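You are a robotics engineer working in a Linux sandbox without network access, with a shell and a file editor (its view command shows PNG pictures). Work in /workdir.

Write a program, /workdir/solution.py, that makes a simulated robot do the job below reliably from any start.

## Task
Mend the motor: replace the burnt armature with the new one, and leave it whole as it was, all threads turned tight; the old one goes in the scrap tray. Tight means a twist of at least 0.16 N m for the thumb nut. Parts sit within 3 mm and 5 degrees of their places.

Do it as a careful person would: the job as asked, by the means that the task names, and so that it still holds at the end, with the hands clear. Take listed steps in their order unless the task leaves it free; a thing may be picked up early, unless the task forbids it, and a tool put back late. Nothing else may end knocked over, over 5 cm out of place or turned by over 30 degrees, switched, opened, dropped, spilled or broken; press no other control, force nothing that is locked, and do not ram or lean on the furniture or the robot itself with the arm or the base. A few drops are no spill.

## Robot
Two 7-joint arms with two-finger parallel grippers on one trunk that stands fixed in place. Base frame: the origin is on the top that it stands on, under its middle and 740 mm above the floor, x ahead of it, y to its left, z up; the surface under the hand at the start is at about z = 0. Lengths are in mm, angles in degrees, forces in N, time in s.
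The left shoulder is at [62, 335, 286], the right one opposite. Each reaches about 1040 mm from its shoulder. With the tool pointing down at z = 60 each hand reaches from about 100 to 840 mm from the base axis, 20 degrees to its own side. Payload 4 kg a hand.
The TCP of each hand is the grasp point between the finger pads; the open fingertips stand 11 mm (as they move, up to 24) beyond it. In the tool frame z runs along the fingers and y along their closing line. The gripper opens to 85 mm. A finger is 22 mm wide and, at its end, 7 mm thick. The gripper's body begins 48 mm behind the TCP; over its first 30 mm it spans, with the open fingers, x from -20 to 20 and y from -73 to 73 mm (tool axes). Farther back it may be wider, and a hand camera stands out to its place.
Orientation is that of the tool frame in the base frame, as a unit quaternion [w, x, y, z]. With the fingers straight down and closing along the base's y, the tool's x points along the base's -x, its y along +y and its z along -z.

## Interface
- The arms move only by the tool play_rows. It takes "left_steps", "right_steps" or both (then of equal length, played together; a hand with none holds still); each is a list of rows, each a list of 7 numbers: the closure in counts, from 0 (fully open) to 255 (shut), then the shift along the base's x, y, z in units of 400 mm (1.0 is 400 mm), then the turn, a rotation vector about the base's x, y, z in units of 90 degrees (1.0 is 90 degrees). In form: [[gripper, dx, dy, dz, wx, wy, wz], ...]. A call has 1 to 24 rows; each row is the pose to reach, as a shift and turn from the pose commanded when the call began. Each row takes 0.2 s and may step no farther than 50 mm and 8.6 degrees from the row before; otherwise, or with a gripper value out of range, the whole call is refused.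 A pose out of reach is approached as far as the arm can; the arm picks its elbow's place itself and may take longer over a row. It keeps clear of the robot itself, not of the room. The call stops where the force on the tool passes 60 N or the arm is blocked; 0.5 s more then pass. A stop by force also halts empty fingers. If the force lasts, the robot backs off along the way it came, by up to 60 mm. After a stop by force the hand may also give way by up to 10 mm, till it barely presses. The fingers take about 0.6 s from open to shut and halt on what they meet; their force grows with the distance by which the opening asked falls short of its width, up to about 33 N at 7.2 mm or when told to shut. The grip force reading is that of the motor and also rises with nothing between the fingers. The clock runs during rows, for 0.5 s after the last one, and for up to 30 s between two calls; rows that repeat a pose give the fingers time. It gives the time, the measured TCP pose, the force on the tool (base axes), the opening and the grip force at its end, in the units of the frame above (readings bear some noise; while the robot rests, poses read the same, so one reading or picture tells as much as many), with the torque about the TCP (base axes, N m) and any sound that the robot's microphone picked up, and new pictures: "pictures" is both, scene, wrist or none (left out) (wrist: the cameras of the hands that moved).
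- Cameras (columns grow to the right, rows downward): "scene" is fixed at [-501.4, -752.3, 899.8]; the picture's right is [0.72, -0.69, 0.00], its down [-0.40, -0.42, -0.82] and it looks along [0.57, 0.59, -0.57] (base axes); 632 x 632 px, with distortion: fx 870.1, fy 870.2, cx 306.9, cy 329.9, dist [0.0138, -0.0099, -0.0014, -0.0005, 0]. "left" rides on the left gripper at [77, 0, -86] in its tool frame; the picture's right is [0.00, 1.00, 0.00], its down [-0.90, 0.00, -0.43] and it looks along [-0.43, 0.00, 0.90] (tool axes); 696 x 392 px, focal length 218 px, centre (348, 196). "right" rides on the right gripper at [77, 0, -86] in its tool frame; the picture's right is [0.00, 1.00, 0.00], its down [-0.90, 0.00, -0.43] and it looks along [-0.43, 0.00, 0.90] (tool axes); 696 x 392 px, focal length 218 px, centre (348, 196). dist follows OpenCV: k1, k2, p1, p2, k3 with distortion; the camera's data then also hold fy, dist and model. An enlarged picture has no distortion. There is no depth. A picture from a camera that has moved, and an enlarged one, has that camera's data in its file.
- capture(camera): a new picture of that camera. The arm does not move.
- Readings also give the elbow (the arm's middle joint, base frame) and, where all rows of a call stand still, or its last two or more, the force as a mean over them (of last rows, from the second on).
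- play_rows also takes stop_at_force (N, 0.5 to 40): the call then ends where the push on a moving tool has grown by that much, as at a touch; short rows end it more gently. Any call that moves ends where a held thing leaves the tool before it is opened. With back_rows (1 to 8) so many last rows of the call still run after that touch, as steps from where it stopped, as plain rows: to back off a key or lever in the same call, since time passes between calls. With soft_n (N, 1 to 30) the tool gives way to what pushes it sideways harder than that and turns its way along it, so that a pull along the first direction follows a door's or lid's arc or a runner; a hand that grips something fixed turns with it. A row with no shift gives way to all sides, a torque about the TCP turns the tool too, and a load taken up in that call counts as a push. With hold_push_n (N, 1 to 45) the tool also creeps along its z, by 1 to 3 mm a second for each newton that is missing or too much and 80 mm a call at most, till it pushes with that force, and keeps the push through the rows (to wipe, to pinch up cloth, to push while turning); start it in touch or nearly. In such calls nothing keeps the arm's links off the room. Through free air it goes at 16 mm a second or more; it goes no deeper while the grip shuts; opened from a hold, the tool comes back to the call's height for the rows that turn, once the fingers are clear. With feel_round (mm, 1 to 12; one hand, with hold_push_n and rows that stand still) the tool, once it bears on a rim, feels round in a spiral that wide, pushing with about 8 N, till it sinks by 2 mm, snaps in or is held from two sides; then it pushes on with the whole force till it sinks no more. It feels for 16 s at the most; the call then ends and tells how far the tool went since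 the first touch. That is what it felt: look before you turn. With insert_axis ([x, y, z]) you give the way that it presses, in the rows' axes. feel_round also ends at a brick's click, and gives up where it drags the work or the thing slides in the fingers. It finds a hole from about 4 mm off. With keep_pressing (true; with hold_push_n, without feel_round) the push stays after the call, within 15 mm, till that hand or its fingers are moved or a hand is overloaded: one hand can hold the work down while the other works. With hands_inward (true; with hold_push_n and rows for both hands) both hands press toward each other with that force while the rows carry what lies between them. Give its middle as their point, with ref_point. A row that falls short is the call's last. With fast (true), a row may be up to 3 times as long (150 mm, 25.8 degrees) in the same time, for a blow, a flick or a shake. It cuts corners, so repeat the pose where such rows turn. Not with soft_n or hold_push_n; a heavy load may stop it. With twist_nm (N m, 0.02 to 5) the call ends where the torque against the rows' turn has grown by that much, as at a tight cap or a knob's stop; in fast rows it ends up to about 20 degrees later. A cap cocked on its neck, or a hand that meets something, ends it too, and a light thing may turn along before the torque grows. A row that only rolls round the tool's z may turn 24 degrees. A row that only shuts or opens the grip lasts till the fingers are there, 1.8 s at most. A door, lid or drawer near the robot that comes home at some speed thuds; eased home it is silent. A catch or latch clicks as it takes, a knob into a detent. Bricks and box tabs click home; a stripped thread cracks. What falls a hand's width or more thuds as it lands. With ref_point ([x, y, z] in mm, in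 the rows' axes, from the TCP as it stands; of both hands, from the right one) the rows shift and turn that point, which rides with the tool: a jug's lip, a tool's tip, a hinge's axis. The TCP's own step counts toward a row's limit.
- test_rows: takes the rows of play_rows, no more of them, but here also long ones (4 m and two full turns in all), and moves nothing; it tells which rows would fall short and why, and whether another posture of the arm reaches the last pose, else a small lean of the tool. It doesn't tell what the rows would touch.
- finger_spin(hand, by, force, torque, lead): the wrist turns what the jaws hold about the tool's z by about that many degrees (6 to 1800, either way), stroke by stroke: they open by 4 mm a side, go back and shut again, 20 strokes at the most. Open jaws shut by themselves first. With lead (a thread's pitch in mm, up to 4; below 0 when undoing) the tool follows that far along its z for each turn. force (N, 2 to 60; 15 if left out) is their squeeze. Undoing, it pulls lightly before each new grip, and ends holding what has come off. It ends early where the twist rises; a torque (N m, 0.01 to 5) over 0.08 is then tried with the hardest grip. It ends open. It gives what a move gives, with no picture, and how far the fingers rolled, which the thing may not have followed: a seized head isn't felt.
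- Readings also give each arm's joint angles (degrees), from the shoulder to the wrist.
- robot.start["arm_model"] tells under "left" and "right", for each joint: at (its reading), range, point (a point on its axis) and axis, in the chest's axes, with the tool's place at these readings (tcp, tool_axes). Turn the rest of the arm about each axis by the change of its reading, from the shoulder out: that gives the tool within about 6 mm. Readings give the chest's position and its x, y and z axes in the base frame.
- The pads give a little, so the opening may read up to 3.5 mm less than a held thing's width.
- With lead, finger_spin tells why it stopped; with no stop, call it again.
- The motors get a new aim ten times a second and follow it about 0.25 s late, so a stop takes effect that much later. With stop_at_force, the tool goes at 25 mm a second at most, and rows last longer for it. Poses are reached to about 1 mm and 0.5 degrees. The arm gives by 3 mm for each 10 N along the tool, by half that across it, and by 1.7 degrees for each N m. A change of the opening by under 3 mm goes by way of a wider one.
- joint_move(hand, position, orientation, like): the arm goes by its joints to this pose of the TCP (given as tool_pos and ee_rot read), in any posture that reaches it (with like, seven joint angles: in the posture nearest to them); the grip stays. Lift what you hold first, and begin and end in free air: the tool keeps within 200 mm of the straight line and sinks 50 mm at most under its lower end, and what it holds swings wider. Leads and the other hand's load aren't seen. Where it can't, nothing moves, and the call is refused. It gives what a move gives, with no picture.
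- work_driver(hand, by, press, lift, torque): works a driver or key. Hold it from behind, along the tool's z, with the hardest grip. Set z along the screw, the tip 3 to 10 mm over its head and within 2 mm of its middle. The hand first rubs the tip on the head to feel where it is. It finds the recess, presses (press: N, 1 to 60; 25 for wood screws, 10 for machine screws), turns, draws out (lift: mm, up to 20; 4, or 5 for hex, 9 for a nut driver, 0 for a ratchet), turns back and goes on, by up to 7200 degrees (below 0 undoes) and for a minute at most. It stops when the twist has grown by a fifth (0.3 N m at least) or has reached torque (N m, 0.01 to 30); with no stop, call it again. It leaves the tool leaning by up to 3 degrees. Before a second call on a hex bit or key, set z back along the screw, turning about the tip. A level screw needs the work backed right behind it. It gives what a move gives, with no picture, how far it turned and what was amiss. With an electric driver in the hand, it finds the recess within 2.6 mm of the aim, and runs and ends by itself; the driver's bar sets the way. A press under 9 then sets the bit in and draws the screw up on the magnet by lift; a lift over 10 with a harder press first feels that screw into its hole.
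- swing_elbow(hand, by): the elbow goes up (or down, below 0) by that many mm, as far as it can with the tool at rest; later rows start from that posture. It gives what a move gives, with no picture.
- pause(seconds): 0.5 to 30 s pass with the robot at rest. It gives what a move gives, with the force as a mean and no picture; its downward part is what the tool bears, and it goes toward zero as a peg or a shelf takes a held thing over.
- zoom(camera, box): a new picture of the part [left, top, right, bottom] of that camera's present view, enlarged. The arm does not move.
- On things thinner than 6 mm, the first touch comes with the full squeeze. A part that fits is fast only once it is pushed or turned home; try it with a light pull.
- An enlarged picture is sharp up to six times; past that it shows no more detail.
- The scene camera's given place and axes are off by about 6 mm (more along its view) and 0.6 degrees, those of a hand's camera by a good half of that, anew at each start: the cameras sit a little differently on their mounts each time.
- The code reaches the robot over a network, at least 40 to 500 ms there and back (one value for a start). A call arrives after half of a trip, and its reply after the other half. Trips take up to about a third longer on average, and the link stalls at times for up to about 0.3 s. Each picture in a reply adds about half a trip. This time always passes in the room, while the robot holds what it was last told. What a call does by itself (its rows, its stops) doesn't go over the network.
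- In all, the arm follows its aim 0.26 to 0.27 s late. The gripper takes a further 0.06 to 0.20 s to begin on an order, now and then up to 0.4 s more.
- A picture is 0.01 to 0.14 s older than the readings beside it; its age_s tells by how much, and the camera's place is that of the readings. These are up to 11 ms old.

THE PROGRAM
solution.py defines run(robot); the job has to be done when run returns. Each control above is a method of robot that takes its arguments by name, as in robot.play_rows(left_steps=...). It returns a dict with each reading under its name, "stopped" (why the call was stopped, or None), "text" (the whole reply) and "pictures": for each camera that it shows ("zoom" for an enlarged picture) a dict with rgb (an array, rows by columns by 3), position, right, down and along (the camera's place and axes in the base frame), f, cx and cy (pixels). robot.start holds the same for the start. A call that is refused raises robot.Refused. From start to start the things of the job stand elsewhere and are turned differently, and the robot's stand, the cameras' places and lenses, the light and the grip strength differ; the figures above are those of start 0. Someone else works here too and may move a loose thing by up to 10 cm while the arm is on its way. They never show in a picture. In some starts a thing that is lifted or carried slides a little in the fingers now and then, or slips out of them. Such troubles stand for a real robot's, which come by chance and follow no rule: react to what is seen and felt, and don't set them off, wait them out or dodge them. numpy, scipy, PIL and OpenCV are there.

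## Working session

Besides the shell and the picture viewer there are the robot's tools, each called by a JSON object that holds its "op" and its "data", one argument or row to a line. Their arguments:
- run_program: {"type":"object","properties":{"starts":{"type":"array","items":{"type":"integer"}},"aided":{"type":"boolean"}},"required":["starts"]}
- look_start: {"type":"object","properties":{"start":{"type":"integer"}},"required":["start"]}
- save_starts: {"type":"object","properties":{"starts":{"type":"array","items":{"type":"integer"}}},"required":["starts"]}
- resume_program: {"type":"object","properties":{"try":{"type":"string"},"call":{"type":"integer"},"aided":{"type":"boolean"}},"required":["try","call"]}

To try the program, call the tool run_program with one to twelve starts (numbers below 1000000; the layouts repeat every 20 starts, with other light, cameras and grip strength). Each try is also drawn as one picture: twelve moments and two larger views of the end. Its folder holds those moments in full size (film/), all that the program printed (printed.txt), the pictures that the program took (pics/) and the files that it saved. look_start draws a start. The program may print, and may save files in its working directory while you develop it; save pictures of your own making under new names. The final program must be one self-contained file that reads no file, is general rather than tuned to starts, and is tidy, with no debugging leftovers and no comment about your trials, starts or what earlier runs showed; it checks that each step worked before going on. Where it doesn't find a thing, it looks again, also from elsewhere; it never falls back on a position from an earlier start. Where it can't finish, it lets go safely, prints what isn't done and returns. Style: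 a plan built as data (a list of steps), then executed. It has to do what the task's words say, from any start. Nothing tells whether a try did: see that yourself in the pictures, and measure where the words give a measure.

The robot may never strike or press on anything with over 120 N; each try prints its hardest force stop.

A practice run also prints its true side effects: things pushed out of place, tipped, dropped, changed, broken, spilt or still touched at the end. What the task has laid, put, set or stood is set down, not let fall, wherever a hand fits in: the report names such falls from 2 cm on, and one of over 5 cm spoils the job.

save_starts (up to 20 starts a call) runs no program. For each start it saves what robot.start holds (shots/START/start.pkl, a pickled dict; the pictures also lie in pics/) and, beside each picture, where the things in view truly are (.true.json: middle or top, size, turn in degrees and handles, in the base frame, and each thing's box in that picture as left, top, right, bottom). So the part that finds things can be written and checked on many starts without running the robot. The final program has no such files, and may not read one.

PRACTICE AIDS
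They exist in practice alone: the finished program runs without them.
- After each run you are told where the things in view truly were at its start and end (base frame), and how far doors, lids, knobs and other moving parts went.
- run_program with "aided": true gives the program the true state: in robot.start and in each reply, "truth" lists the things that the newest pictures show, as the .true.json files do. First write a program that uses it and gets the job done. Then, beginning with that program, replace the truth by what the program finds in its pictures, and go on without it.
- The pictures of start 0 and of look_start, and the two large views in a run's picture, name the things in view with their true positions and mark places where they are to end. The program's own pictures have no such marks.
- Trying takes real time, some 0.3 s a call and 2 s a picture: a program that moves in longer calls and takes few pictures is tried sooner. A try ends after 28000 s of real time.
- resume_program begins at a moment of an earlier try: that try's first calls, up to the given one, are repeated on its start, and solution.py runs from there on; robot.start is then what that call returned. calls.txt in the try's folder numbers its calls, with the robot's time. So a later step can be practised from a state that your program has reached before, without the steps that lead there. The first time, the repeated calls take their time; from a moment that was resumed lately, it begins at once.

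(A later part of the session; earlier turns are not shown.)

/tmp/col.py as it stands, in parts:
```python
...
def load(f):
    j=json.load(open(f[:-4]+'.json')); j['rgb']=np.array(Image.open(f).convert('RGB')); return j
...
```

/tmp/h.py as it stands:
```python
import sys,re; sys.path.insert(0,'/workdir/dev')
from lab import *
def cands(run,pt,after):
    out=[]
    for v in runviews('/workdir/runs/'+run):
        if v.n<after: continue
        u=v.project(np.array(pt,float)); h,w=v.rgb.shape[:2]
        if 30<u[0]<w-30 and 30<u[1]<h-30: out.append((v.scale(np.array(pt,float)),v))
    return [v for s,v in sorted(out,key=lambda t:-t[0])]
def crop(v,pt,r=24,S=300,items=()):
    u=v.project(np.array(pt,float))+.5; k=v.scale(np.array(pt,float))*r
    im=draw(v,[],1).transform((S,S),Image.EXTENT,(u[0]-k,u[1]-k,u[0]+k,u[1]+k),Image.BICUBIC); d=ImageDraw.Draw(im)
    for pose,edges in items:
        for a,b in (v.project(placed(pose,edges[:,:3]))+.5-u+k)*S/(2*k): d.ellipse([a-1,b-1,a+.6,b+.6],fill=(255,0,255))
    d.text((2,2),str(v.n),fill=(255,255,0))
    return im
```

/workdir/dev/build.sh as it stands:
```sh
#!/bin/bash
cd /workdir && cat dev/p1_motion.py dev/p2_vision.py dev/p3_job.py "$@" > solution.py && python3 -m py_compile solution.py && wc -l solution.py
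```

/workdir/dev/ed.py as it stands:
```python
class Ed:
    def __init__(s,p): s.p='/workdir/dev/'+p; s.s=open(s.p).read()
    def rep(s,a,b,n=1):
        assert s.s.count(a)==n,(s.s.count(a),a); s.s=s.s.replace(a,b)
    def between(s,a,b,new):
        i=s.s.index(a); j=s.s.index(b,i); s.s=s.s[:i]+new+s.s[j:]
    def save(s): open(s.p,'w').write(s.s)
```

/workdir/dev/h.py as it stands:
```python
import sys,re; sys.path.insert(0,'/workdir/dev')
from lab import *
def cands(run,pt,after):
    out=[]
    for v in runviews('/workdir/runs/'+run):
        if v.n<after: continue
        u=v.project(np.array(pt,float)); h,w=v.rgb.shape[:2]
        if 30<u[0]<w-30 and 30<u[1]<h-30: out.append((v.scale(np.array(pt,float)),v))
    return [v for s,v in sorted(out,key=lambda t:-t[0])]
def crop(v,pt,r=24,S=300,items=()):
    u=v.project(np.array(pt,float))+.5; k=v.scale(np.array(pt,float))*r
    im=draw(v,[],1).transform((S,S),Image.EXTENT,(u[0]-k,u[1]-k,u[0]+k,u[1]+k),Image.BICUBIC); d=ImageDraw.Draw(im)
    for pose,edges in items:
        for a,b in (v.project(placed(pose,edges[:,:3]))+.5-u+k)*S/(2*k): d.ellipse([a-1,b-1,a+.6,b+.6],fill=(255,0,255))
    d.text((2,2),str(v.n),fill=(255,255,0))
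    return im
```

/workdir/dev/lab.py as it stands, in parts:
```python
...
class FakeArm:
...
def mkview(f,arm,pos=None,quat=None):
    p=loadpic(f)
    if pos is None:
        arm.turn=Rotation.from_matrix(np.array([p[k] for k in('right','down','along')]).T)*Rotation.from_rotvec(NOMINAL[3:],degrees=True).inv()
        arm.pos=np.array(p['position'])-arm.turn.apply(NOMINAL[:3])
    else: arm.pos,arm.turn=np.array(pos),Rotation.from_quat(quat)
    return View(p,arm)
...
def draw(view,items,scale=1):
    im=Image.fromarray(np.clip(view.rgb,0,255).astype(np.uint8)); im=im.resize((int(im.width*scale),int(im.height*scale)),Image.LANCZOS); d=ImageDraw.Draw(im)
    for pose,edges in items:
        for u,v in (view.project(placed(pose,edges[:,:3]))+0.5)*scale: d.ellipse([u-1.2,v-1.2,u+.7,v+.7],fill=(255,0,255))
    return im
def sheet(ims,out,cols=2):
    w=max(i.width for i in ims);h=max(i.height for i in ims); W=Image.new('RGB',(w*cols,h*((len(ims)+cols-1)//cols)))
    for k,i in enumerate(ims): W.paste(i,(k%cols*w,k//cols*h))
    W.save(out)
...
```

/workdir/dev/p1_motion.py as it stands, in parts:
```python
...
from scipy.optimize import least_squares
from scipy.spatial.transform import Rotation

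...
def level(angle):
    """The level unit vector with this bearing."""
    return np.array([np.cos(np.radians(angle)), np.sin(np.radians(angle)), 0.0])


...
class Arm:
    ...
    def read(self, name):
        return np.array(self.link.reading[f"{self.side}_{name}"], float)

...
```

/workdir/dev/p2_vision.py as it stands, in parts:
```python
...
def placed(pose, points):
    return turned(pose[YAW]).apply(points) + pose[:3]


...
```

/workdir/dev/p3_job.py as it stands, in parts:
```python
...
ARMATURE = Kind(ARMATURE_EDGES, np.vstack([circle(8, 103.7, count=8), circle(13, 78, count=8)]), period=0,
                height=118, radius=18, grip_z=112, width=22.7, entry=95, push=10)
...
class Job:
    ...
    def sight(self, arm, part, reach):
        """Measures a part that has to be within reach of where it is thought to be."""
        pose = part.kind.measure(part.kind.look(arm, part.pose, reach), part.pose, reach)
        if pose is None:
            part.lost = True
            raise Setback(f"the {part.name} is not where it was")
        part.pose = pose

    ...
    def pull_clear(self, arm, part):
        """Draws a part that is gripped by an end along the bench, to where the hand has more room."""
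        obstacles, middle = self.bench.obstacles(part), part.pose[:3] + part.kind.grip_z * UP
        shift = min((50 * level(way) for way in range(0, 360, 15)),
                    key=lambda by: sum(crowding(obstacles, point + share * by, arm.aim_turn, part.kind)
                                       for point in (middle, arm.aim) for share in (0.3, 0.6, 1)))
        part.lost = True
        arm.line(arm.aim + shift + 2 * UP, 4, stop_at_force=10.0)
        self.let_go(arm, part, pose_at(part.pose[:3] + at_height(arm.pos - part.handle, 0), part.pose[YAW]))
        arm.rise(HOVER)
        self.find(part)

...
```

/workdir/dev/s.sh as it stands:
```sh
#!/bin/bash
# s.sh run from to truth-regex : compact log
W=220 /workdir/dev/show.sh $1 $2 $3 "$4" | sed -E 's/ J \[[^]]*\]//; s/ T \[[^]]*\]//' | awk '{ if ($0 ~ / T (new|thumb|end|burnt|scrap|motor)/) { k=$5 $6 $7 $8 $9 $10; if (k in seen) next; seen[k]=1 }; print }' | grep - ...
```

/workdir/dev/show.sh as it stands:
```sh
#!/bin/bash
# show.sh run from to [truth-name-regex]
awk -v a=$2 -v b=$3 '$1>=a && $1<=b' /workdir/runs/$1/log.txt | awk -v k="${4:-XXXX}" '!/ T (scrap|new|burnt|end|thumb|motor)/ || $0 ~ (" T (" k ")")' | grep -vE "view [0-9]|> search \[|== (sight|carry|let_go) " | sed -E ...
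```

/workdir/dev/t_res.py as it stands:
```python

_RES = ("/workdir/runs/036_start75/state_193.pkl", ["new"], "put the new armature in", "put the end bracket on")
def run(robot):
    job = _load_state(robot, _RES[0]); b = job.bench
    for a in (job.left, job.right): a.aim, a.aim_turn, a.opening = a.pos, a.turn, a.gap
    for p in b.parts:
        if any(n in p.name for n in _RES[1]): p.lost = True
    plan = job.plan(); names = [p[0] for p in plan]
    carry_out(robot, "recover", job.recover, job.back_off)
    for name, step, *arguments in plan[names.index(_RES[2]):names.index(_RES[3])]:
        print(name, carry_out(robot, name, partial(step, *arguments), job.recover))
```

```bash
cd /workdir && dev/s.sh 039_start75 29 121 "new arm|scrap" | grep -vE "best_grip|== descend|refine|roomy" | cut -c1-120 | head -110
```

```text
 29 609.1 r 1 [297.3, -95.1, 30.5] F [0.4, 0, -0.4] gap 23.9 0.0 
 29 609.1 T new armature [284, -39, 17] 12.0 90
 29 609.1 T scrap tray [349, 30, 14] -168.0 0
 30 610.3 r 1 [297.2, -95.1, 30.4] F [-0.1, -0.5, -0.1] gap 12.2 0.0 
 30 610.3 == shut_on ['right', 'new armature']
 31 611.4 r 1 [297.2, -95.1, 30.4] F [-0.2, -0.2, 0.6] gap 7.5 32.4 
 31 611.4 T new armature [284, -39, 17] 13.0 90
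 31 611.4 == pull_clear ['right', 'new armature']
 32 614.9 r 13 10.0 [322.7, -138.9, 31.9] F [0, 0, 0.2] gap 7.5 33.0 
 32 614.9 T new armature [310, -83, 17] 17.0 91
 32 614.9 T scrap tray [351, 30, 14] -167.0 0
 33 616.2 r 1 [322.6, -138.8, 31.9] F [-0.2, -0.2, 0.6] gap 20.0 0.2 
 33 616.2 T new armature [310, -83, 17] 12.0 90
 34 618.4 r 7 [320.9, -138.8, 191.2] F [0.2, 0.4, -0.1] gap 20.0 0.0 
 34 618.4 == find ['new armature']
 35 619.8 r 3 [320.6, -138.2, 302.3] F [0, 0, 0.7] gap 20.0 0.1 
 36 623.7 r 16 [311.2, -89.8, 300] F [0.2, 0.2, -0.4] gap 20.0 0.0 
 38 627.0 r 11 [312.5, -89.8, 299.7] F [0.4, 0.3, -0.4] gap 20.0 0.0 
 39 627.0 found new armature LYING [311.7, -89.7, 0, -77.3]
 40 629.5 r 6 [323.7, -138.8, 188.6] F [0.8, -0.5, 0.2] gap 24.0 0.0 
 42 630.9 r 1 [323.1, -139.7, 190.2] F [0.3, 0.2, 0.5] gap 24.0 0.0 
 43 636.4 r 24 6.0 [322.1, -139.6, 95.8] F [-0.9, -0.3, 0.2] gap 24.0 0.1 
 44 638.6 r 7 6.0 [322, -139.8, 67.7] F [-0.5, 0.5, 0.3] gap 24.0 0.1 
 46 641.7 r 10 6.0 [322.4, -139, 31.1] F [-1.2, -0.5, -0.4] gap 24.0 0.0 
 47 642.8 r 1 [322.4, -139, 31.2] F [0.8, 0.6, 0.1] gap 11.9 0.1 
 47 642.8 == shut_on ['right', 'new armature']
 48 644.2 r 1 [322.4, -139, 31.1] F [1, 0.4, 0.2] gap 7.5 32.8 
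 48 644.2 == pull_clear ['right', 'new armature']
 49 647.6 r 13 10.0 [358.8, -174.8, 32.9] F [-0.6, -0.8, -0.6] gap 7.5 32.9 
 49 647.6 T new armature [346, -119, 17] 21.0 92
 49 647.6 T scrap tray [360, 29, 14] -162.0 0
 50 649.3 r 1 [358.7, -174.6, 32.9] F [-0.7, -0.5, -0.8] gap 20.0 0.0 
 50 649.3 T new armature [346, -120, 17] 13.0 90
 51 651.5 r 7 [358.6, -174.9, 190.4] F [-0.3, -0.2, 0.1] gap 20.0 0.1 
 51 651.5 == find ['new armature']
 52 652.9 r 3 [358.6, -173.9, 300] F [-0.3, -0.1, -0.4] gap 20.0 0.0 
 53 657.0 r 17 [348.4, -126.2, 300.8] F [-0.3, -0.2, -0.4] gap 20.0 0.2 
 55 660.3 r 11 [348.7, -126, 299.9] F [0.9, 0.2, -0.1] gap 20.0 0.0 
 56 660.3 found new armature LYING [347.5, -126.4, 0, -77.2]
 57 666.4 r 24 [348.1, -126.8, 190] F [-0.3, -0.8, -0.1] gap 50.0 0.1 
 58 667.4 r 1 [348.2, -126.7, 190.1] F [-0.8, 0.7, 0.4] gap 50.0 0.1 
 60 668.7 r 1 [349.2, -128.1, 190.3] F [0.5, -0.3, -0.6] gap 50.0 0.0 
 61 674.3 r 24 6.0 [348.2, -127.9, 95.8] F [-0.5, -0.3, 0] gap 50.0 0.1 
 62 676.4 r 7 6.0 [348.8, -127.8, 67.1] F [-0.9, -0.3, 1] gap 50.0 0.1 
 64 679.5 r 10 6.0 [349.6, -127.9, 31.4] F [-0.8, -0.4, -0.2] gap 50.0 0.1 
 66 681.1 r 1 [348.5, -127.4, 31.6] F [0, 0.5, -0.1] gap 50.0 0.1 
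 67 682.2 r 1 [348.5, -127.4, 31.6] F [-0.3, 0.1, -1.1] gap 37.8 0.1 
 67 682.2 == shut_on ['right', 'new armature']
 68 683.6 r 1 [348.2, -127.5, 31.7] F [-0.3, -0.7, 1.2] gap 34.3 32.4 
 68 683.6 == lift ['right', 'new armature', '']
 69 685.7 r 7 [347.4, -127.7, 194.9] F [0.5, 0.2, -3.5] gap 34.3 32.8 
 69 685.7 T new armature [346, -120, 180] 13.0 90
 69 685.7 == lay_aside ['new armature']
 70 691.3 r 24 [356.9, -231.2, 193] F [-0.1, 0.4, -2.9] gap 34.3 32.9 
 70 691.3 T new armature [354, -239, 178] 160.0 90
 71 693.3 r 6 [355.3, -245.4, 192] F [-0.4, 0, -2.2] gap 34.3 33.3 
 71 693.3 T new armature [355, -254, 177] -179.0 90
 72 693.3 T new armature [355, -253, 178] -179.0 90
 73 695.1 r 4 [353.3, -155.8, 192.6] F [0, 0.1, -4.5] gap 34.3 32.9 
 73 695.1 T new armature [354, -164, 178] -179.0 90
 73 695.1 == set_down ['new armature', '']
 74 697.1 r 6 [354.9, -154.7, 52.1] F [0, 0.4, -2.5] gap 34.3 33.0 
 74 697.1 T new armature [355, -163, 37] -179.0 90
 75 701.0 r 19 3.0 [354.8, -154.1, 31.8] F [0, 0, -3.8] gap 34.3 32.8 stopped in row 16 (right hand): the force on the t
 75 701.0 T new armature [355, -162, 17] -179.0 90
 76 702.2 r 1 [354.7, -154.8, 32] F [-2.2, -0.5, 0.5] gap 46.7 0.0 
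 77 704.3 r 7 [354.1, -152.8, 189.4] F [-0.6, 0.4, -0.2] gap 46.7 0.1 
 78 705.5 r 2 [354.9, -152.6, 190.4] F [0, 0.4, 0.5] gap 50.8 0.1 
 80 706.8 r 1 [354.9, -152.7, 190.4] F [0, -0.1, -1.3] gap 50.8 0.1 
 81 709.3 r 9 [355.1, -164.7, 189.7] F [0.2, -0.5, -0.1] gap 50.8 0.1 
 82 714.9 r 24 6.0 [354.4, -164.4, 95.6] F [0.2, -0.3, -0.8] gap 50.8 0.0 
 83 719.2 r 18 6.0 [354.9, -164.1, 25.5] F [0.4, 0.2, -0.3] gap 50.8 0.1 
 83 719.2 == shut_on ['right', 'new armature']
 84 721.1 r 1 [354.6, -164.1, 25.5] F [-1, -0.3, 0.4] gap 34.8 33.2 
 85 722.9 r 4 [356.3, -164.3, 110.5] F [0.4, -0.4, -3] gap 34.8 32.6 
 85 722.9 T new armature [356, -162, 102] -179.0 90
 86 726.8 r 16 [355.4, -145.1, 109.4] F [-0.4, -0.5, -3.8] gap 34.8 32.5 
 86 726.8 T new armature [356, -154, 107] 103.0 1
 87 732.0 r 24 3.0 [354.4, -146.1, 61.1] F [0.2, 0.1, -3.8] gap 34.8 32.5 stopped in row 22 (right hand): the force on t
 87 732.0 T new armature [355, -155, 59] 103.0 1
 88 733.7 r 1 [354.6, -145.8, 61.1] F [-0.1, -0.3, -0.3] gap 47.1 0.0 
 88 733.7 T new armature [354, -154, 59] 103.0 0
 89 735.2 r 4 [355.2, -119.2, 92] F [-0.3, -0.7, 0.6] gap 47.1 0.1 
 90 737.4 r 7 [355.6, -153.9, 190.2] F [-0.5, -0.7, -0.2] gap 47.1 0.1 
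 90 737.4 == find ['new armature']
 91 738.8 r 3 [353.9, -152.4, 300] F [0.6, -0.2, 0.1] gap 47.1 0.0 
 92 742.7 r 16 [355.1, -153.7, 300.4] F [-0.4, -0.2, 0.6] gap 47.1 0.0 
 94 746.0 r 11 [355, -154.1, 300.2] F [-0.1, 0.4, 0.3] gap 47.1 0.0 
 95 746.0 found new armature ARMATURE [354.2, -153.8, 0, 90.5]
 96 748.1 r 4 [356, -153.1, 191.3] F [0.2, 0.1, 0.2] gap 39.5 0.0 
 98 749.4 r 1 [354.8, -153.7, 189.9] F [-0.6, 0.1, 0.1] gap 39.5 0.1 
 99 752.1 r 10 6.0 [353.2, -154.6, 148.3] F [-0.7, 0.1, 0] gap 39.5 0.0 
 101 755.2 r 10 6.0 [353.6, -154.1, 111.4] F [0.2, 0.6, -0.5] gap 39.5 0.0 
 103 756.5 r 1 [353.8, -154.2, 111.8] F [0.5, 0.7, -0.3] gap 39.5 0.0 
 104 757.5 r 1 [353.8, -154.2, 111.7] F [0.2, -0.7, -0.6] gap 39.5 0.0 
 105 758.4 r 1 [354.8, -154.4, 111.5] F [0.5, -0.2, 0] gap 39.5 0.0 
 106 759.4 r 1 [354.8, -154.4, 111.5] F [-0.2, -0.2, -0.2] gap 39.5 0.2 
 107 760.3 r 1 [355, -153.1, 111.8] F [-0.7, 1.2, 0.1] gap 39.5 0.1 
 108 761.7 r 1 [355, -153.1, 111.7] F [-0.4, -1, -0.3] gap 27.2 0.1 
 108 761.7 == shut_on ['right', 'new armature']
 109 762.8 r 1 [355, -153.1, 111.7] F [-0.1, 0.3, 0] gap 22.8 32.5 
 109 762.8 == lift ['right', 'new armature', '']
 110 765.0 r 7 [353.6, -153.3, 274.1] F [-0.3, 1, -4.5] gap 22.8 33.3 
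 110 765.0 T new armature [353, -154, 222] 103.0 0
 111 767.5 r 9 [199.5, 38.8, 273] F [1.2, 0.3, -3.1] gap 22.8 32.4 
 111 767.5 T new armature [199, 38, 220] 133.0 0
 111 767.5 == sight_in_hand ['new armature']
 112 767.5 T new armature [199, 37, 220] 133.0 0
 113 768.8 r 1 [199.6, 40.4, 273.1] F [0.2, -0.1, -3.1] gap 22.8 33.0 
 113 768.8 T new armature [199, 39, 221] 133.0 0
```

```bash
cd /workdir && python3 - <<'E'
import sys; sys.path.insert(0,'dev')
from ed import Ed
e=Ed('p3_job.py')
e.between('''        """Draws a part that is gripped by an end''','''        part.lost = True
        arm.line''','''        """Draws a part that is gripped by an end along the bench, the way that keeps it farthest from other things."""
        obstacles, outline = KDTree(self.bench.obstacles(part)), placed(part.pose, part.kind.edges[:, :3])
        shift = max((45 * level(way) for way in range(0, 360, 15)),
                    key=lambda by: sum(np.log(1 + obstacles.query(outline + share * by)[0].min())
                                       for share in np.linspace(0.1, 1, 7)))
''')
e.save()
e=Ed('p1_motion.py')
e.rep("from scipy.spatial.transform","from scipy.spatial import KDTree\nfrom scipy.spatial.transform")
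e.save()
E
dev/build.sh dev/hook.py dev/t_res.py
```

```text
1423 solution.py
```

{"op": "resume_program", "data": {
  "try": "036_start75",
  "call": 217,
  "aided": true
}}

```text
start 75: the program ran to its end; ended at 753 s after 104 calls; force stops 0; side effects: none; picture: runs/040_start75/film.png
truly, at the start (base frame, mm): new armature middle [307.0, -123.0, 59.0], turned -29.0 degrees; end bracket middle [200.0, 40.0, 129.0], turned -90.0 degrees; thumb nut middle [200.0, 76.0, 139.0], turned -90.0 degrees; thumb nut middle [200.0, 4.0, 139.0], turned -90.0 degrees; burnt armature middle [200.0, 40.0, 75.0], turned -90.0 degrees; scrap tray top [349.0, 30.0, 4.0], turned -168.0 degrees; motor leaflet middle [554.0, -65.0, 133.0], turned -92.0 degrees; scrap tray middle [349.0, 30.0, 14.0], turned -168.0 degrees; wooden armature block middle [210.0, -115.0, 14.0], turned -90.0 degrees; drill motor middle [350.0, 405.0, 53.0], turned 90.0 degrees; planet carrier middle [270.0, 365.0, 28.0], turned 140.0 degrees
truly, at the end (base frame, mm): new armature middle [200.0, 40.0, 75.0], turned 133.0 degrees; end bracket middle [235.0, 185.0, 7.0], turned -109.0 degrees; thumb nut middle [341.0, -250.0, 7.0], turned 2.0 degrees; thumb nut middle [326.0, 165.0, 7.0], turned -87.0 degrees; burnt armature middle [363.0, 25.0, 21.0], turned -179.0 degrees; scrap tray top [349.0, 30.0, 4.0], turned -168.0 degrees; scrap tray middle [349.0, 30.0, 14.0], turned -168.0 degrees; wooden armature block middle [210.0, -115.0, 14.0], turned -90.0 degrees; drill motor middle [350.0, 405.0, 53.0], turned 90.0 degrees; gearbox leaflet middle [549.0, 580.0, 133.0], turned -90.0 degrees; planet carrier middle [190.0, 365.0, 28.0], turned 115.0 degrees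; planet carrier middle [270.0, 365.0, 28.0], turned 140.0 degrees; motor leaflet middle [554.0, -65.0, 133.0], turned -92.0 degrees; thrust washer middle [270.0, 445.0, 27.0], turned 90.0 degrees; wooden parts board middle [270.0, 405.0, 28.0], turned -90.0 degrees; output spindle middle [190.0, 445.0, 43.0], turned 90.0 degrees
put the new armature in True
```

```bash
cd /workdir && dev/build.sh && cp solution.py dev/sol_041.py && awk 'length>120' solution.py | wc -l
```

```text
1335 solution.py
0
```

{"op": "run_program", "data": {
  "starts": [100,101,102,103,104,105,106,107,108,109],
  "aided": false
}}

```text
start 100: the program ran to its end; ended at 1398 s after 586 calls; force stops 0; side effects: none; picture: runs/041_start100/film.png
truly, at the start (base frame, mm): new armature middle [124.0, -171.0, 59.0], turned 141.0 degrees; end bracket middle [200.0, -60.0, 129.0], turned -90.0 degrees; thumb nut middle [200.0, -24.0, 139.0], turned -90.0 degrees; thumb nut middle [200.0, -96.0, 139.0], turned -90.0 degrees; burnt armature middle [200.0, -60.0, 75.0], turned -90.0 degrees; scrap tray top [188.0, 103.0, 4.0], turned 69.0 degrees; motor leaflet middle [511.0, -104.0, 133.0], turned -88.0 degrees; drill motor middle [350.0, 305.0, 53.0], turned 90.0 degrees; planet carrier middle [270.0, 265.0, 28.0], turned 140.0 degrees; scrap tray middle [188.0, 103.0, 14.0], turned 69.0 degrees; planet carrier middle [190.0, 265.0, 28.0], turned 115.0 degrees; wooden armature block middle [210.0, -215.0, 14.0], turned -90.0 degrees; wooden parts board middle [270.0, 305.0, 28.0], turned -90.0 degrees; thrust washer middle [270.0, 345.0, 27.0], turned 90.0 degrees; output spindle middle [190.0, 345.0, 43.0], turned 90.0 degrees
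truly, at the end (base frame, mm): new armature middle [124.0, -171.0, 59.0], turned 141.0 degrees; end bracket middle [320.0, -137.0, 7.0], turned -113.0 degrees; thumb nut middle [330.0, 140.0, 7.0], turned 128.0 degrees; thumb nut middle [310.0, 40.0, 7.0], turned -119.0 degrees; burnt armature middle [200.0, -60.0, 75.0], turned -90.0 degrees; scrap tray top [188.0, 103.0, 4.0], turned 69.0 degrees; gearbox leaflet middle [549.0, 480.0, 133.0], turned -90.0 degrees; drill motor middle [350.0, 305.0, 53.0], turned 90.0 degrees; thrust washer middle [270.0, 345.0, 27.0], turned 90.0 degrees; motor leaflet middle [511.0, -104.0, 133.0], turned -88.0 degrees; planet carrier middle [270.0, 265.0, 28.0], turned 140.0 degrees; wooden parts board middle [270.0, 305.0, 28.0], turned -90.0 degrees; ring gear middle [335.0, 605.0, 22.0], turned 90.0 degrees; output spindle middle [190.0, 345.0, 43.0], turned 90.0 degrees
look at the new armature again: the new armature is not to be seen
look at the new armature again: the new armature is not to be seen
look at the new armature again: the new armature is not to be seen
look at the new armature again: the new armature is not to be seen
look at the new armature again: the new armature is not to be seen
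look at the new armature again: the new armature is not to be seen
Not done: look at the new armature again; look over the bench; put the burnt armature in the tray; put the new armature in; put the end bracket on; set the first nut on its stud; tighten the first nut; set the second nut on its stud; tighten the second nut; take the hands away

start 101: the program ran to its end; ended at 1375 s after 626 calls; force stops 0; side effects: none; picture: runs/041_start101/film.png
truly, at the start (base frame, mm): new armature middle [227.0, -288.0, 59.0], turned -142.0 degrees; end bracket middle [200.0, -60.0, 129.0], turned -90.0 degrees; thumb nut middle [200.0, -24.0, 139.0], turned -90.0 degrees; thumb nut middle [200.0, -96.0, 139.0], turned -90.0 degrees; burnt armature middle [200.0, -60.0, 75.0], turned -90.0 degrees; scrap tray top [212.0, 68.0, 4.0], turned -77.0 degrees; motor leaflet middle [522.0, -180.0, 133.0], turned -87.0 degrees; wooden armature block middle [210.0, -215.0, 14.0], turned -90.0 degrees; drill motor middle [350.0, 305.0, 53.0], turned 90.0 degrees
truly, at the end (base frame, mm): new armature middle [227.0, -288.0, 59.0], turned -142.0 degrees; end bracket middle [325.0, -135.0, 7.0], turned -113.0 degrees; thumb nut middle [341.0, 115.0, 7.0], turned 20.0 degrees; thumb nut middle [348.0, 66.0, 7.0], turned -99.0 degrees; burnt armature middle [200.0, -60.0, 75.0], turned -90.0 degrees; scrap tray top [212.0, 68.0, 4.0], turned -77.0 degrees; gearbox leaflet middle [549.0, 480.0, 133.0], turned -90.0 degrees; drill motor middle [350.0, 305.0, 53.0], turned 90.0 degrees; motor leaflet middle [522.0, -180.0, 133.0], turned -87.0 degrees; thrust washer middle [270.0, 345.0, 27.0], turned 90.0 degrees; planet carrier middle [270.0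, 265.0, 28.0], turned 140.0 degrees; wooden parts board middle [270.0, 305.0, 28.0], turned -90.0 degrees; ring gear middle [335.0, 605.0, 22.0], turned 90.0 degrees; output spindle middle [190.0, 345.0, 43.0], turned 90.0 degrees
lay the end bracket aside: what the right hand held has slipped out
look at the new armature again: the new armature is not to be seen
look at the new armature again: the new armature is not to be seen
look at the new armature again: the new armature is not to be seen
look at the new armature again: the new armature is not to be seen
look at the new armature again: the new armature is not to be seen
look at the new armature again: the new armature is not to be seen
Not done: look at the new armature again; look over the bench; put the burnt armature in the tray; put the new armature in; put the end bracket on; set the first nut on its stud; tighten the first nut; set the second nut on its stud; tighten the second nut; take the hands away

start 102: the program ran to its end; ended at 1838 s after 850 calls; force stops 0; side effects: none; picture: runs/041_start102/film.png
truly, at the start (base frame, mm): new armature middle [190.0, -197.0, 59.0], turned 88.0 degrees; end bracket middle [200.0, 40.0, 129.0], turned -90.0 degrees; thumb nut middle [200.0, 76.0, 139.0], turned -90.0 degrees; thumb nut middle [200.0, 4.0, 139.0], turned -90.0 degrees; burnt armature middle [200.0, 40.0, 75.0], turned -90.0 degrees; scrap tray top [286.0, 190.0, 4.0], turned -104.0 degrees; motor leaflet middle [535.0, 35.0, 133.0], turned -98.0 degrees; scrap tray middle [286.0, 190.0, 14.0], turned -104.0 degrees; wooden armature block middle [210.0, -115.0, 14.0], turned -90.0 degrees; drill motor middle [350.0, 405.0, 53.0], turned 90.0 degrees; planet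 carrier middle [270.0, 365.0, 28.0], turned 140.0 degrees; planet carrier middle [190.0, 365.0, 28.0], turned 115.0 degrees
truly, at the end (base frame, mm): new armature middle [200.0, 40.0, 75.0], turned 73.0 degrees; end bracket middle [201.0, 41.0, 129.0], turned -90.0 degrees; thumb nut middle [200.0, 76.0, 139.0], turned 19.0 degrees; thumb nut middle [200.0, 4.0, 139.0], turned -20.0 degrees; burnt armature middle [279.0, 183.0, 21.0], turned 88.0 degrees; scrap tray top [286.0, 190.0, 4.0], turned -104.0 degrees; drill motor middle [350.0, 405.0, 53.0], turned 90.0 degrees; gearbox leaflet middle [549.0, 580.0, 133.0], turned -90.0 degrees; planet carrier middle [270.0, 365.0, 28.0], turned 140.0 degrees; thrust washer middle [270.0, 445.0, 27.0], turned 90.0 degrees; wooden parts board middle [270.0, 405.0, 28.0], turned -90.0 degrees; output spindle middle [190.0, 445.0, 43.0], turned 90.0 degrees; planet carrier middle [190.0, 365.0, 28.0], turned 115.0 degrees
look at the new armature again: the new armature is not to be seen
look at the new armature again: the new armature is not to be seen
look at the new armature again: the new armature is not to be seen
put the end bracket on: what the right hand held has slipped out
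put the end bracket on: the end bracket is not where it was
set the second nut on its stud: what the right hand held has slipped out
The motor is mended.

start 103: the program ran to its end; ended at 904 s after 370 calls; force stops 0; side effects: none; picture: runs/041_start103/film.png
truly, at the start (base frame, mm): new armature middle [115.0, -124.0, 59.0], turned -126.0 degrees; end bracket middle [200.0, 40.0, 129.0], turned -90.0 degrees; thumb nut middle [200.0, 76.0, 139.0], turned -90.0 degrees; thumb nut middle [200.0, 4.0, 139.0], turned -90.0 degrees; burnt armature middle [200.0, 40.0, 75.0], turned -90.0 degrees; scrap tray top [223.0, 179.0, 4.0], turned -82.0 degrees; motor leaflet middle [528.0, -16.0, 133.0], turned -90.0 degrees; drill motor middle [350.0, 405.0, 53.0], turned 90.0 degrees; planet carrier middle [270.0, 365.0, 28.0], turned 140.0 degrees; wooden armature block middle [210.0, -115.0, 14.0], turned -90.0 degrees; scrap tray middle [223.0, 179.0, 14.0], turned -82.0 degrees; wooden parts board middle [270.0, 405.0, 28.0], turned -90.0 degrees; planet carrier middle [190.0, 365.0, 28.0], turned 115.0 degrees; thrust washer middle [270.0, 445.0, 27.0], turned 90.0 degrees; output spindle middle [190.0, 445.0, 43.0], turned 90.0 degrees; gearbox leaflet middle [548.0, 580.0, 133.0], turned -90.0 degrees
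truly, at the end (base frame, mm): new armature middle [200.0, 40.0, 75.0], turned -126.0 degrees; end bracket middle [199.0, 40.0, 129.0], turned -90.0 degrees; thumb nut middle [200.0, 76.0, 139.0], turned 1.0 degrees; thumb nut middle [200.0, 4.0, 139.0], turned 22.0 degrees; burnt armature middle [234.0, 174.0, 21.0], turned 97.0 degrees; scrap tray top [223.0, 179.0, 4.0], turned -82.0 degrees; drill motor middle [350.0, 405.0, 53.0], turned 90.0 degrees; gearbox leaflet middle [548.0, 580.0, 133.0], turned -90.0 degrees; planet carrier middle [270.0, 365.0, 28.0], turned 140.0 degrees; thrust washer middle [270.0, 445.0, 27.0], turned 90.0 degrees; wooden parts board middle [270.0, 405.0, 28.0], turned -90.0 degrees; output spindle middle [190.0, 445.0, 43.0], turned 90.0 degrees; planet carrier middle [190.0, 365.0, 28.0], turned 115.0 degrees
The motor is mended.

start 104: the program ran to its end; ended at 1328 s after 597 calls; force stops 0; side effects: none; picture: runs/041_start104/film.png
truly, at the start (base frame, mm): new armature middle [110.0, -175.0, 59.0], turned -144.0 degrees; end bracket middle [200.0, 40.0, 129.0], turned -90.0 degrees; thumb nut middle [200.0, 76.0, 139.0], turned -90.0 degrees; thumb nut middle [200.0, 4.0, 139.0], turned -90.0 degrees; burnt armature middle [200.0, 40.0, 75.0], turned -90.0 degrees; scrap tray top [289.0, 182.0, 4.0], turned -53.0 degrees; drill motor middle [350.0, 405.0, 53.0], turned 90.0 degrees; motor leaflet middle [545.0, 77.0, 133.0], turned -97.0 degrees; scrap tray middle [289.0, 182.0, 14.0], turned -53.0 degrees; planet carrier middle [270.0, 365.0, 28.0], turned 140.0 degrees; planet carrier middle [190.0, 365.0, 28.0], turned 115.0 degrees; thrust washer middle [270.0, 445.0, 27.0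], turned 90.0 degrees; wooden parts board middle [270.0, 405.0, 28.0], turned -90.0 degrees; output spindle middle [190.0, 445.0, 43.0], turned 90.0 degrees
truly, at the end (base frame, mm): new armature middle [110.0, -175.0, 59.0], turned -144.0 degrees; end bracket middle [365.0, -119.0, 13.0], turned -113.0 degrees; thumb nut middle [175.0, 221.0, 7.0], turned 65.0 degrees; thumb nut middle [340.0, 86.0, 7.0], turned 62.0 degrees; burnt armature middle [200.0, 40.0, 75.0], turned -90.0 degrees; scrap tray top [289.0, 182.0, 4.0], turned -53.0 degrees; drill motor middle [350.0, 405.0, 53.0], turned 90.0 degrees; gearbox leaflet middle [549.0, 580.0, 133.0], turned -90.0 degrees; planet carrier middle [270.0, 365.0, 28.0], turned 140.0 degrees; thrust washer middle [270.0, 445.0, 27.0], turned 90.0 degrees; wooden parts board middle [270.0, 405.0, 28.0], turned -90.0 degrees; output spindle middle [190.0, 445.0, 43.0], turned 90.0 degrees; motor leaflet middle [545.0, 77.0, 133.0], turned -97.0 degrees; planet carrier middle [190.0, 365.0, 28.0], turned 115.0 degrees
lay the end bracket aside: what the right hand held has slipped out
look at the new armature again: the new armature is not to be seen
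look at the new armature again: the new armature is not to be seen
look at the new armature again: the new armature is not to be seen
look at the new armature again: the new armature is not to be seen
look at the new armature again: the new armature is not to be seen
look at the new armature again: the new armature is not to be seen
Not done: look at the new armature again; look over the bench; put the burnt armature in the tray; put the new armature in; put the end bracket on; set the first nut on its stud; tighten the first nut; set the second nut on its stud; tighten the second nut; take the hands away

start 105: the program ran to its end; ended at 1225 s after 460 calls; force stops 0; side effects: none; picture: runs/041_start105/film.png
truly, at the start (base frame, mm): new armature middle [191.0, -181.0, 59.0], turned -5.0 degrees; end bracket middle [200.0, 40.0, 129.0], turned -90.0 degrees; thumb nut middle [200.0, 76.0, 139.0], turned -90.0 degrees; thumb nut middle [200.0, 4.0, 139.0], turned -90.0 degrees; burnt armature middle [200.0, 40.0, 75.0], turned -90.0 degrees; scrap tray top [221.0, 236.0, 4.0], turned -77.0 degrees; drill motor middle [350.0, 405.0, 53.0], turned 90.0 degrees; motor leaflet middle [544.0, 97.0, 133.0], turned -96.0 degrees; planet carrier middle [270.0, 365.0, 28.0], turned 140.0 degrees; gearbox leaflet middle [548.0, 580.0, 133.0], turned -90.0 degrees; thrust washer middle [270.0, 445.0, 27.0], turned 90.0 degrees; wooden armature block middle [210.0, -115.0, 14.0], turned -90.0 degrees; wooden parts board middle [270.0, 405.0, 28.0], turned -90.0 degrees; output spindle middle [190.0, 445.0, 43.0], turned 90.0 degrees; planet carrier middle [190.0, 365.0, 28.0], turned 115.0 degrees; scrap tray middle [221.0, 236.0, 14.0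], turned -77.0 degrees
truly, at the end (base frame, mm): new armature middle [200.0, 40.0, 75.0], turned -19.0 degrees; end bracket middle [266.0, -60.0, 12.0], turned -137.0 degrees; thumb nut middle [311.0, 93.0, 7.0], turned 113.0 degrees; thumb nut middle [306.0, -64.0, 7.0], turned 4.0 degrees; burnt armature middle [229.0, 245.0, 21.0], turned 92.0 degrees; scrap tray top [221.0, 236.0, 4.0], turned -77.0 degrees; drill motor middle [350.0, 405.0, 53.0], turned 90.0 degrees; gearbox leaflet middle [548.0, 580.0, 133.0], turned -90.0 degrees; planet carrier middle [270.0, 365.0, 28.0], turned 140.0 degrees; thrust washer middle [270.0, 445.0, 27.0], turned 90.0 degrees; wooden parts board middle [270.0, 405.0, 28.0], turned -90.0 degrees; motor leaflet middle [544.0, 97.0, 133.0], turned -96.0 degrees; output spindle middle [190.0, 445.0, 43.0], turned 90.0 degrees; planet carrier middle [190.0, 365.0, 28.0], turned 115.0 degrees
lay the second nut aside: what the right hand held has slipped out
lay the end bracket aside: what the right hand held has slipped out
put the end bracket on: the end bracket is not where it was
put the end bracket on: the end bracket is not where it was
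put the end bracket on: the end bracket is not where it was
put the end bracket on: the end bracket is not where it was
put the end bracket on: the end bracket is not where it was
put the end bracket on: the end bracket is not where it was
Not done: put the end bracket on; set the first nut on its stud; tighten the first nut; set the second nut on its stud; tighten the second nut; take the hands away

start 106: the program ran to its end; ended at 819 s after 345 calls; force stops 0; side effects: none; picture: runs/041_start106/film.png
truly, at the start (base frame, mm): new armature middle [237.0, -160.0, 59.0], turned 71.0 degrees; end bracket middle [200.0, 90.0, 129.0], turned -90.0 degrees; thumb nut middle [200.0, 126.0, 139.0], turned -90.0 degrees; thumb nut middle [200.0, 54.0, 139.0], turned -90.0 degrees; burnt armature middle [200.0, 90.0, 75.0], turned -90.0 degrees; scrap tray top [230.0, 264.0, 4.0], turned -61.0 degrees; motor leaflet middle [495.0, -24.0, 133.0], turned -106.0 degrees; drill motor middle [350.0, 455.0, 53.0], turned 90.0 degrees; wooden armature block middle [210.0, -65.0, 14.0], turned -90.0 degrees; gearbox leaflet middle [549.0, 630.0, 133.0], turned -90.0 degrees; planet carrier middle [270.0, 415.0, 28.0], turned 140.0 degrees; thrust washer middle [270.0, 495.0, 27.0], turned 90.0 degrees; wooden parts board middle [270.0, 455.0, 28.0], turned -90.0 degrees; scrap tray middle [230.0, 264.0, 14.0], turned -61.0 degrees; output spindle middle [190.0, 495.0, 43.0], turned 90.0 degrees; planet carrier middle [190.0, 415.0, 28.0], turned 115.0 degrees
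truly, at the end (base frame, mm): new armature middle [200.0, 90.0, 75.0], turned 116.0 degrees; end bracket middle [200.0, 91.0, 129.0], turned -90.0 degrees; thumb nut middle [200.0, 126.0, 139.0], turned 15.0 degrees; thumb nut middle [200.0, 54.0, 139.0], turned 9.0 degrees; burnt armature middle [226.0, 255.0, 21.0], turned -59.0 degrees; scrap tray top [230.0, 264.0, 4.0], turned -61.0 degrees; drill motor middle [350.0, 455.0, 53.0], turned 90.0 degrees; gearbox leaflet middle [549.0, 630.0, 133.0], turned -90.0 degrees; planet carrier middle [270.0, 415.0, 28.0], turned 140.0 degrees; thrust washer middle [270.0, 495.0, 27.0], turned 90.0 degrees; wooden parts board middle [270.0, 455.0, 28.0], turned -90.0 degrees; output spindle middle [190.0, 495.0, 43.0], turned 90.0 degrees; planet carrier middle [190.0, 415.0, 28.0], turned 115.0 degrees
The motor is mended.

start 107: the program ran to its end; ended at 992 s after 355 calls; force stops 0; side effects: none; picture: runs/041_start107/film.png
truly, at the start (base frame, mm): new armature middle [296.0, -142.0, 59.0], turned -45.0 degrees; end bracket middle [200.0, 40.0, 129.0], turned -90.0 degrees; thumb nut middle [200.0, 76.0, 139.0], turned -90.0 degrees; thumb nut middle [200.0, 4.0, 139.0], turned -90.0 degrees; burnt armature middle [200.0, 40.0, 75.0], turned -90.0 degrees; scrap tray top [225.0, 220.0, 4.0], turned -89.0 degrees; motor leaflet middle [552.0, 56.0, 133.0], turned -87.0 degrees; wooden armature block middle [210.0, -115.0, 14.0], turned -90.0 degrees; scrap tray middle [225.0, 220.0, 14.0], turned -89.0 degrees; drill motor middle [350.0, 405.0, 53.0], turned 90.0 degrees; planet carrier middle [270.0, 365.0, 28.0], turned 140.0 degrees; planet carrier middle [190.0, 365.0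, 28.0], turned 115.0 degrees; wooden parts board middle [270.0, 405.0, 28.0], turned -90.0 degrees; output spindle middle [190.0, 445.0, 43.0], turned 90.0 degrees; thrust washer middle [270.0, 445.0, 27.0], turned 90.0 degrees
truly, at the end (base frame, mm): new armature middle [200.0, 40.0, 75.0], turned 0.0 degrees; end bracket middle [201.0, 40.0, 129.0], turned -90.0 degrees; thumb nut middle [200.0, 76.0, 139.0], turned 3.0 degrees; thumb nut middle [200.0, 4.0, 139.0], turned -7.0 degrees; burnt armature middle [232.0, 216.0, 21.0], turned 90.0 degrees; scrap tray top [225.0, 220.0, 4.0], turned -89.0 degrees; drill motor middle [350.0, 405.0, 53.0], turned 90.0 degrees; gearbox leaflet middle [548.0, 580.0, 133.0], turned -90.0 degrees; planet carrier middle [270.0, 365.0, 28.0], turned 140.0 degrees; thrust washer middle [270.0, 445.0, 27.0], turned 90.0 degrees; wooden parts board middle [270.0, 405.0, 28.0], turned -90.0 degrees; output spindle middle [190.0, 445.0, 43.0], turned 90.0 degrees; planet carrier middle [190.0, 365.0, 28.0], turned 115.0 degrees
The motor is mended.

start 108: the program ran to its end; ended at 909 s after 361 calls; force stops 0; side effects: none; picture: runs/041_start108/film.png
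truly, at the start (base frame, mm): new armature middle [136.0, -11.0, 59.0], turned 57.0 degrees; end bracket middle [200.0, -10.0, 129.0], turned -90.0 degrees; thumb nut middle [200.0, 26.0, 139.0], turned -90.0 degrees; thumb nut middle [200.0, -46.0, 139.0], turned -90.0 degrees; burnt armature middle [200.0, -10.0, 75.0], turned -90.0 degrees; scrap tray top [213.0, 165.0, 4.0], turned -82.0 degrees; drill motor middle [350.0, 355.0, 53.0], turned 90.0 degrees; planet carrier middle [270.0, 315.0, 28.0], turned 140.0 degrees; motor leaflet middle [542.0, -18.0, 133.0], turned -83.0 degrees; wooden parts board middle [270.0, 355.0, 28.0], turned -90.0 degrees; scrap tray middle [213.0, 165.0, 14.0], turned -82.0 degrees; thrust washer middle [270.0, 395.0, 27.0], turned 90.0 degrees; planet carrier middle [190.0, 315.0, 28.0], turned 115.0 degrees; output spindle middle [190.0, 395.0, 43.0], turned 90.0 degrees; wooden armature block middle [210.0, -165.0, 14.0], turned -90.0 degrees; gearbox leaflet middle [549.0, 530.0, 133.0], turned -90.0 degrees
truly, at the end (base frame, mm): new armature middle [200.0, -10.0, 75.0], turned 147.0 degrees; end bracket middle [200.0, -9.0, 129.0], turned -90.0 degrees; thumb nut middle [200.0, 26.0, 139.0], turned -2.0 degrees; thumb nut middle [200.0, -46.0, 139.0], turned 130.0 degrees; burnt armature middle [210.0, 168.0, 21.0], turned -83.0 degrees; scrap tray top [213.0, 165.0, 4.0], turned -82.0 degrees; gearbox leaflet middle [549.0, 530.0, 133.0], turned -90.0 degrees; drill motor middle [350.0, 355.0, 53.0], turned 90.0 degrees; thrust washer middle [270.0, 395.0, 27.0], turned 90.0 degrees; planet carrier middle [270.0, 315.0, 28.0], turned 140.0 degrees; wooden parts board middle [270.0, 355.0, 28.0], turned -90.0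 degrees; output spindle middle [190.0, 395.0, 43.0], turned 90.0 degrees
The motor is mended.

start 109: the program ran to its end; ended at 948 s after 351 calls; force stops 0; side effects: none; picture: runs/041_start109/film.png
truly, at the start (base frame, mm): new armature middle [272.0, -138.0, 59.0], turned -86.0 degrees; end bracket middle [200.0, -60.0, 129.0], turned -90.0 degrees; thumb nut middle [200.0, -24.0, 139.0], turned -90.0 degrees; thumb nut middle [200.0, -96.0, 139.0], turned -90.0 degrees; burnt armature middle [200.0, -60.0, 75.0], turned -90.0 degrees; scrap tray top [210.0, 120.0, 4.0], turned -115.0 degrees; motor leaflet middle [470.0, -173.0, 133.0], turned -89.0 degrees; drill motor middle [350.0, 305.0, 53.0], turned 90.0 degrees; planet carrier middle [270.0, 265.0, 28.0], turned 140.0 degrees; scrap tray middle [210.0, 120.0, 14.0], turned -115.0 degrees; wooden armature block middle [210.0, -215.0, 14.0], turned -90.0 degrees; planet carrier middle [190.0, 265.0, 28.0], turned 115.0 degrees; wooden parts board middle [270.0, 305.0, 28.0], turned -90.0 degrees; thrust washer middle [270.0, 345.0, 27.0], turned 90.0 degrees; output spindle middle [190.0, 345.0, 43.0], turned 90.0 degrees
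truly, at the end (base frame, mm): new armature middle [200.0, -60.0, 75.0], turned -115.0 degrees; end bracket middle [200.0, -59.0, 129.0], turned -90.0 degrees; thumb nut middle [200.0, -24.0, 139.0], turned -10.0 degrees; thumb nut middle [200.0, -96.0, 139.0], turned -59.0 degrees; burnt armature middle [217.0, 109.0, 21.0], turned 66.0 degrees; scrap tray top [210.0, 120.0, 4.0], turned -115.0 degrees; gearbox leaflet middle [549.0, 480.0, 133.0], turned -90.0 degrees; drill motor middle [350.0, 305.0, 53.0], turned 90.0 degrees; motor leaflet middle [470.0, -173.0, 133.0], turned -89.0 degrees; thrust washer middle [270.0, 345.0, 27.0], turned 90.0 degrees; planet carrier middle [270.0, 265.0, 28.0], turned 140.0 degrees; wooden parts board middle [270.0, 305.0, 28.0], turned -90.0 degrees; ring gear middle [335.0, 605.0, 22.0], turned 90.0 degrees; output spindle middle [190.0, 345.0, 43.0], turned 90.0 degrees
The motor is mended.
```

```bash
cd /workdir; ls runs/041_start100/pics | head -80 | tr '\n' ' '; cat runs/041_start100/pics/$(ls runs/041_start100/pics | grep json | sed -n 30p); echo; python3 - <<'E'
import json,glob
for f in sorted(glob.glob('/workdir/runs/041_start100/pics/*zoom.json'))[:48]:
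    j=json.load(open(f)); print(f[-13:-10],[round(x) for x in j['position']],end='; ')
E
```

```text
000_left.json 000_left.png 000_right.json 000_right.png 000_scene.json 000_scene.png 008_zoom.json 008_zoom.png 011_zoom.json 011_zoom.png 013_zoom.json 013_zoom.png 021_zoom.json 021_zoom.png 024_zoom.json 024_zoom.png 026_zoom.json 026_zoom.png 029_zoom.json 029_zoom.png 031_zoom.json 031_zoom.png 038_zoom.json 038_zoom.png 040_zoom.json 040_zoom.png 043_zoom.json 043_zoom.png 045_zoom.json 045_zoom.png 048_zoom.json 048_zoom.png 053_zoom.json 053_zoom.png 056_zoom.json 056_zoom.png 058_zoom.json 058_zoom.png 061_zoom.json 061_zoom.png 063_zoom.json 063_zoom.png 067_zoom.json 067_zoom.png 099_zoom.json 099_zoom.png 108_zoom.json 108_zoom.png 146_zoom.json 146_zoom.png 153_zoom.json 153_zoom.png 157_zoom.json 157_zoom.png 159_zoom.json 159_zoom.png 167_zoom.json 167_zoom.png 176_zoom.json 176_zoom.png 178_zoom.json 178_zoom.png 182_zoom.json 182_zoom.png 185_zoom.json 185_zoom.png 187_zoom.json 187_zoom.png 189_zoom.json 189_zoom.png 191_zoom.json 191_zoom.png 195_zoom.json 195_zoom.png 197_zoom.json 197_zoom.png 199_zoom.json 199_zoom.png 201_zoom.json 201_zoom.png {"position": [232.1, -5.3, 386.5], "right": [0.6223, -0.7828, -0.0066], "down": [-0.7044, -0.5636, 0.4316], "along": [-0.3416, -0.2639, -0.902], "f": 1711.8, "cx": 34.4, "cy": -70.6, "age_s": 0.048}
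008 [384, -250, 426]; 011 [329, -50, 427]; 013 [328, 151, 428]; 021 [226, -62, 396]; 024 [133, -82, 273]; 026 [200, -72, 295]; 029 [264, -105, 271]; 031 [192, -61, 387]; 038 [188, -39, 397]; 040 [268, -96, 272]; 043 [214, -53, 298]; 045 [196, 18, 272]; 048 [212, -64, 388]; 053 [385, -250, 428]; 056 [329, -50, 427]; 058 [330, 150, 426]; 061 [230, -4, 388]; 063 [158, 25, 387]; 067 [236, -163, 278]; 099 [286, 56, 278]; 108 [243, -88, 278]; 146 [302, 146, 276]; 153 [200, 18, 278]; 157 [200, 17, 255]; 159 [199, 17, 234]; 167 [329, -109, 274]; 176 [232, -5, 386]; 178 [159, 24, 388]; 182 [388, -250, 427]; 185 [329, -52, 426]; 187 [329, 150, 427]; 189 [269, 220, 388]; 191 [197, 241, 387]; 195 [251, 225, 388]; 197 [177, 246, 387]; 199 [232, -4, 388]; 201 [161, 24, 387]; 203 [306, 190, 426]; 205 [396, 31, 429]; 207 [405, -141, 426]; 209 [416, -331, 427]; 212 [231, -5, 387]; 214 [160, 25, 387]; 216 [250, 225, 386]; 219 [177, 246, 388]; 221 [274, 216, 388]; 223 [202, 240, 387]; 226 [240, 230, 388]; 
```

```bash
cd /workdir && cat > /tmp/a.py <<'E'
exec(open('/workdir/dev/h.py').read())
ims=[]
for n in (61,63,176,178):
    v=mkview('/workdir/runs/041_start100/pics/%03d_zoom.png'%n,FakeArm()); ims.append(draw(v,[(np.array([124,-171,0,0.]),ARMATURE.edges)]).resize((400,400)))
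sheet(ims,'/tmp/a.png',4)
E
python3 /tmp/a.py
```

```text
(no output)
```

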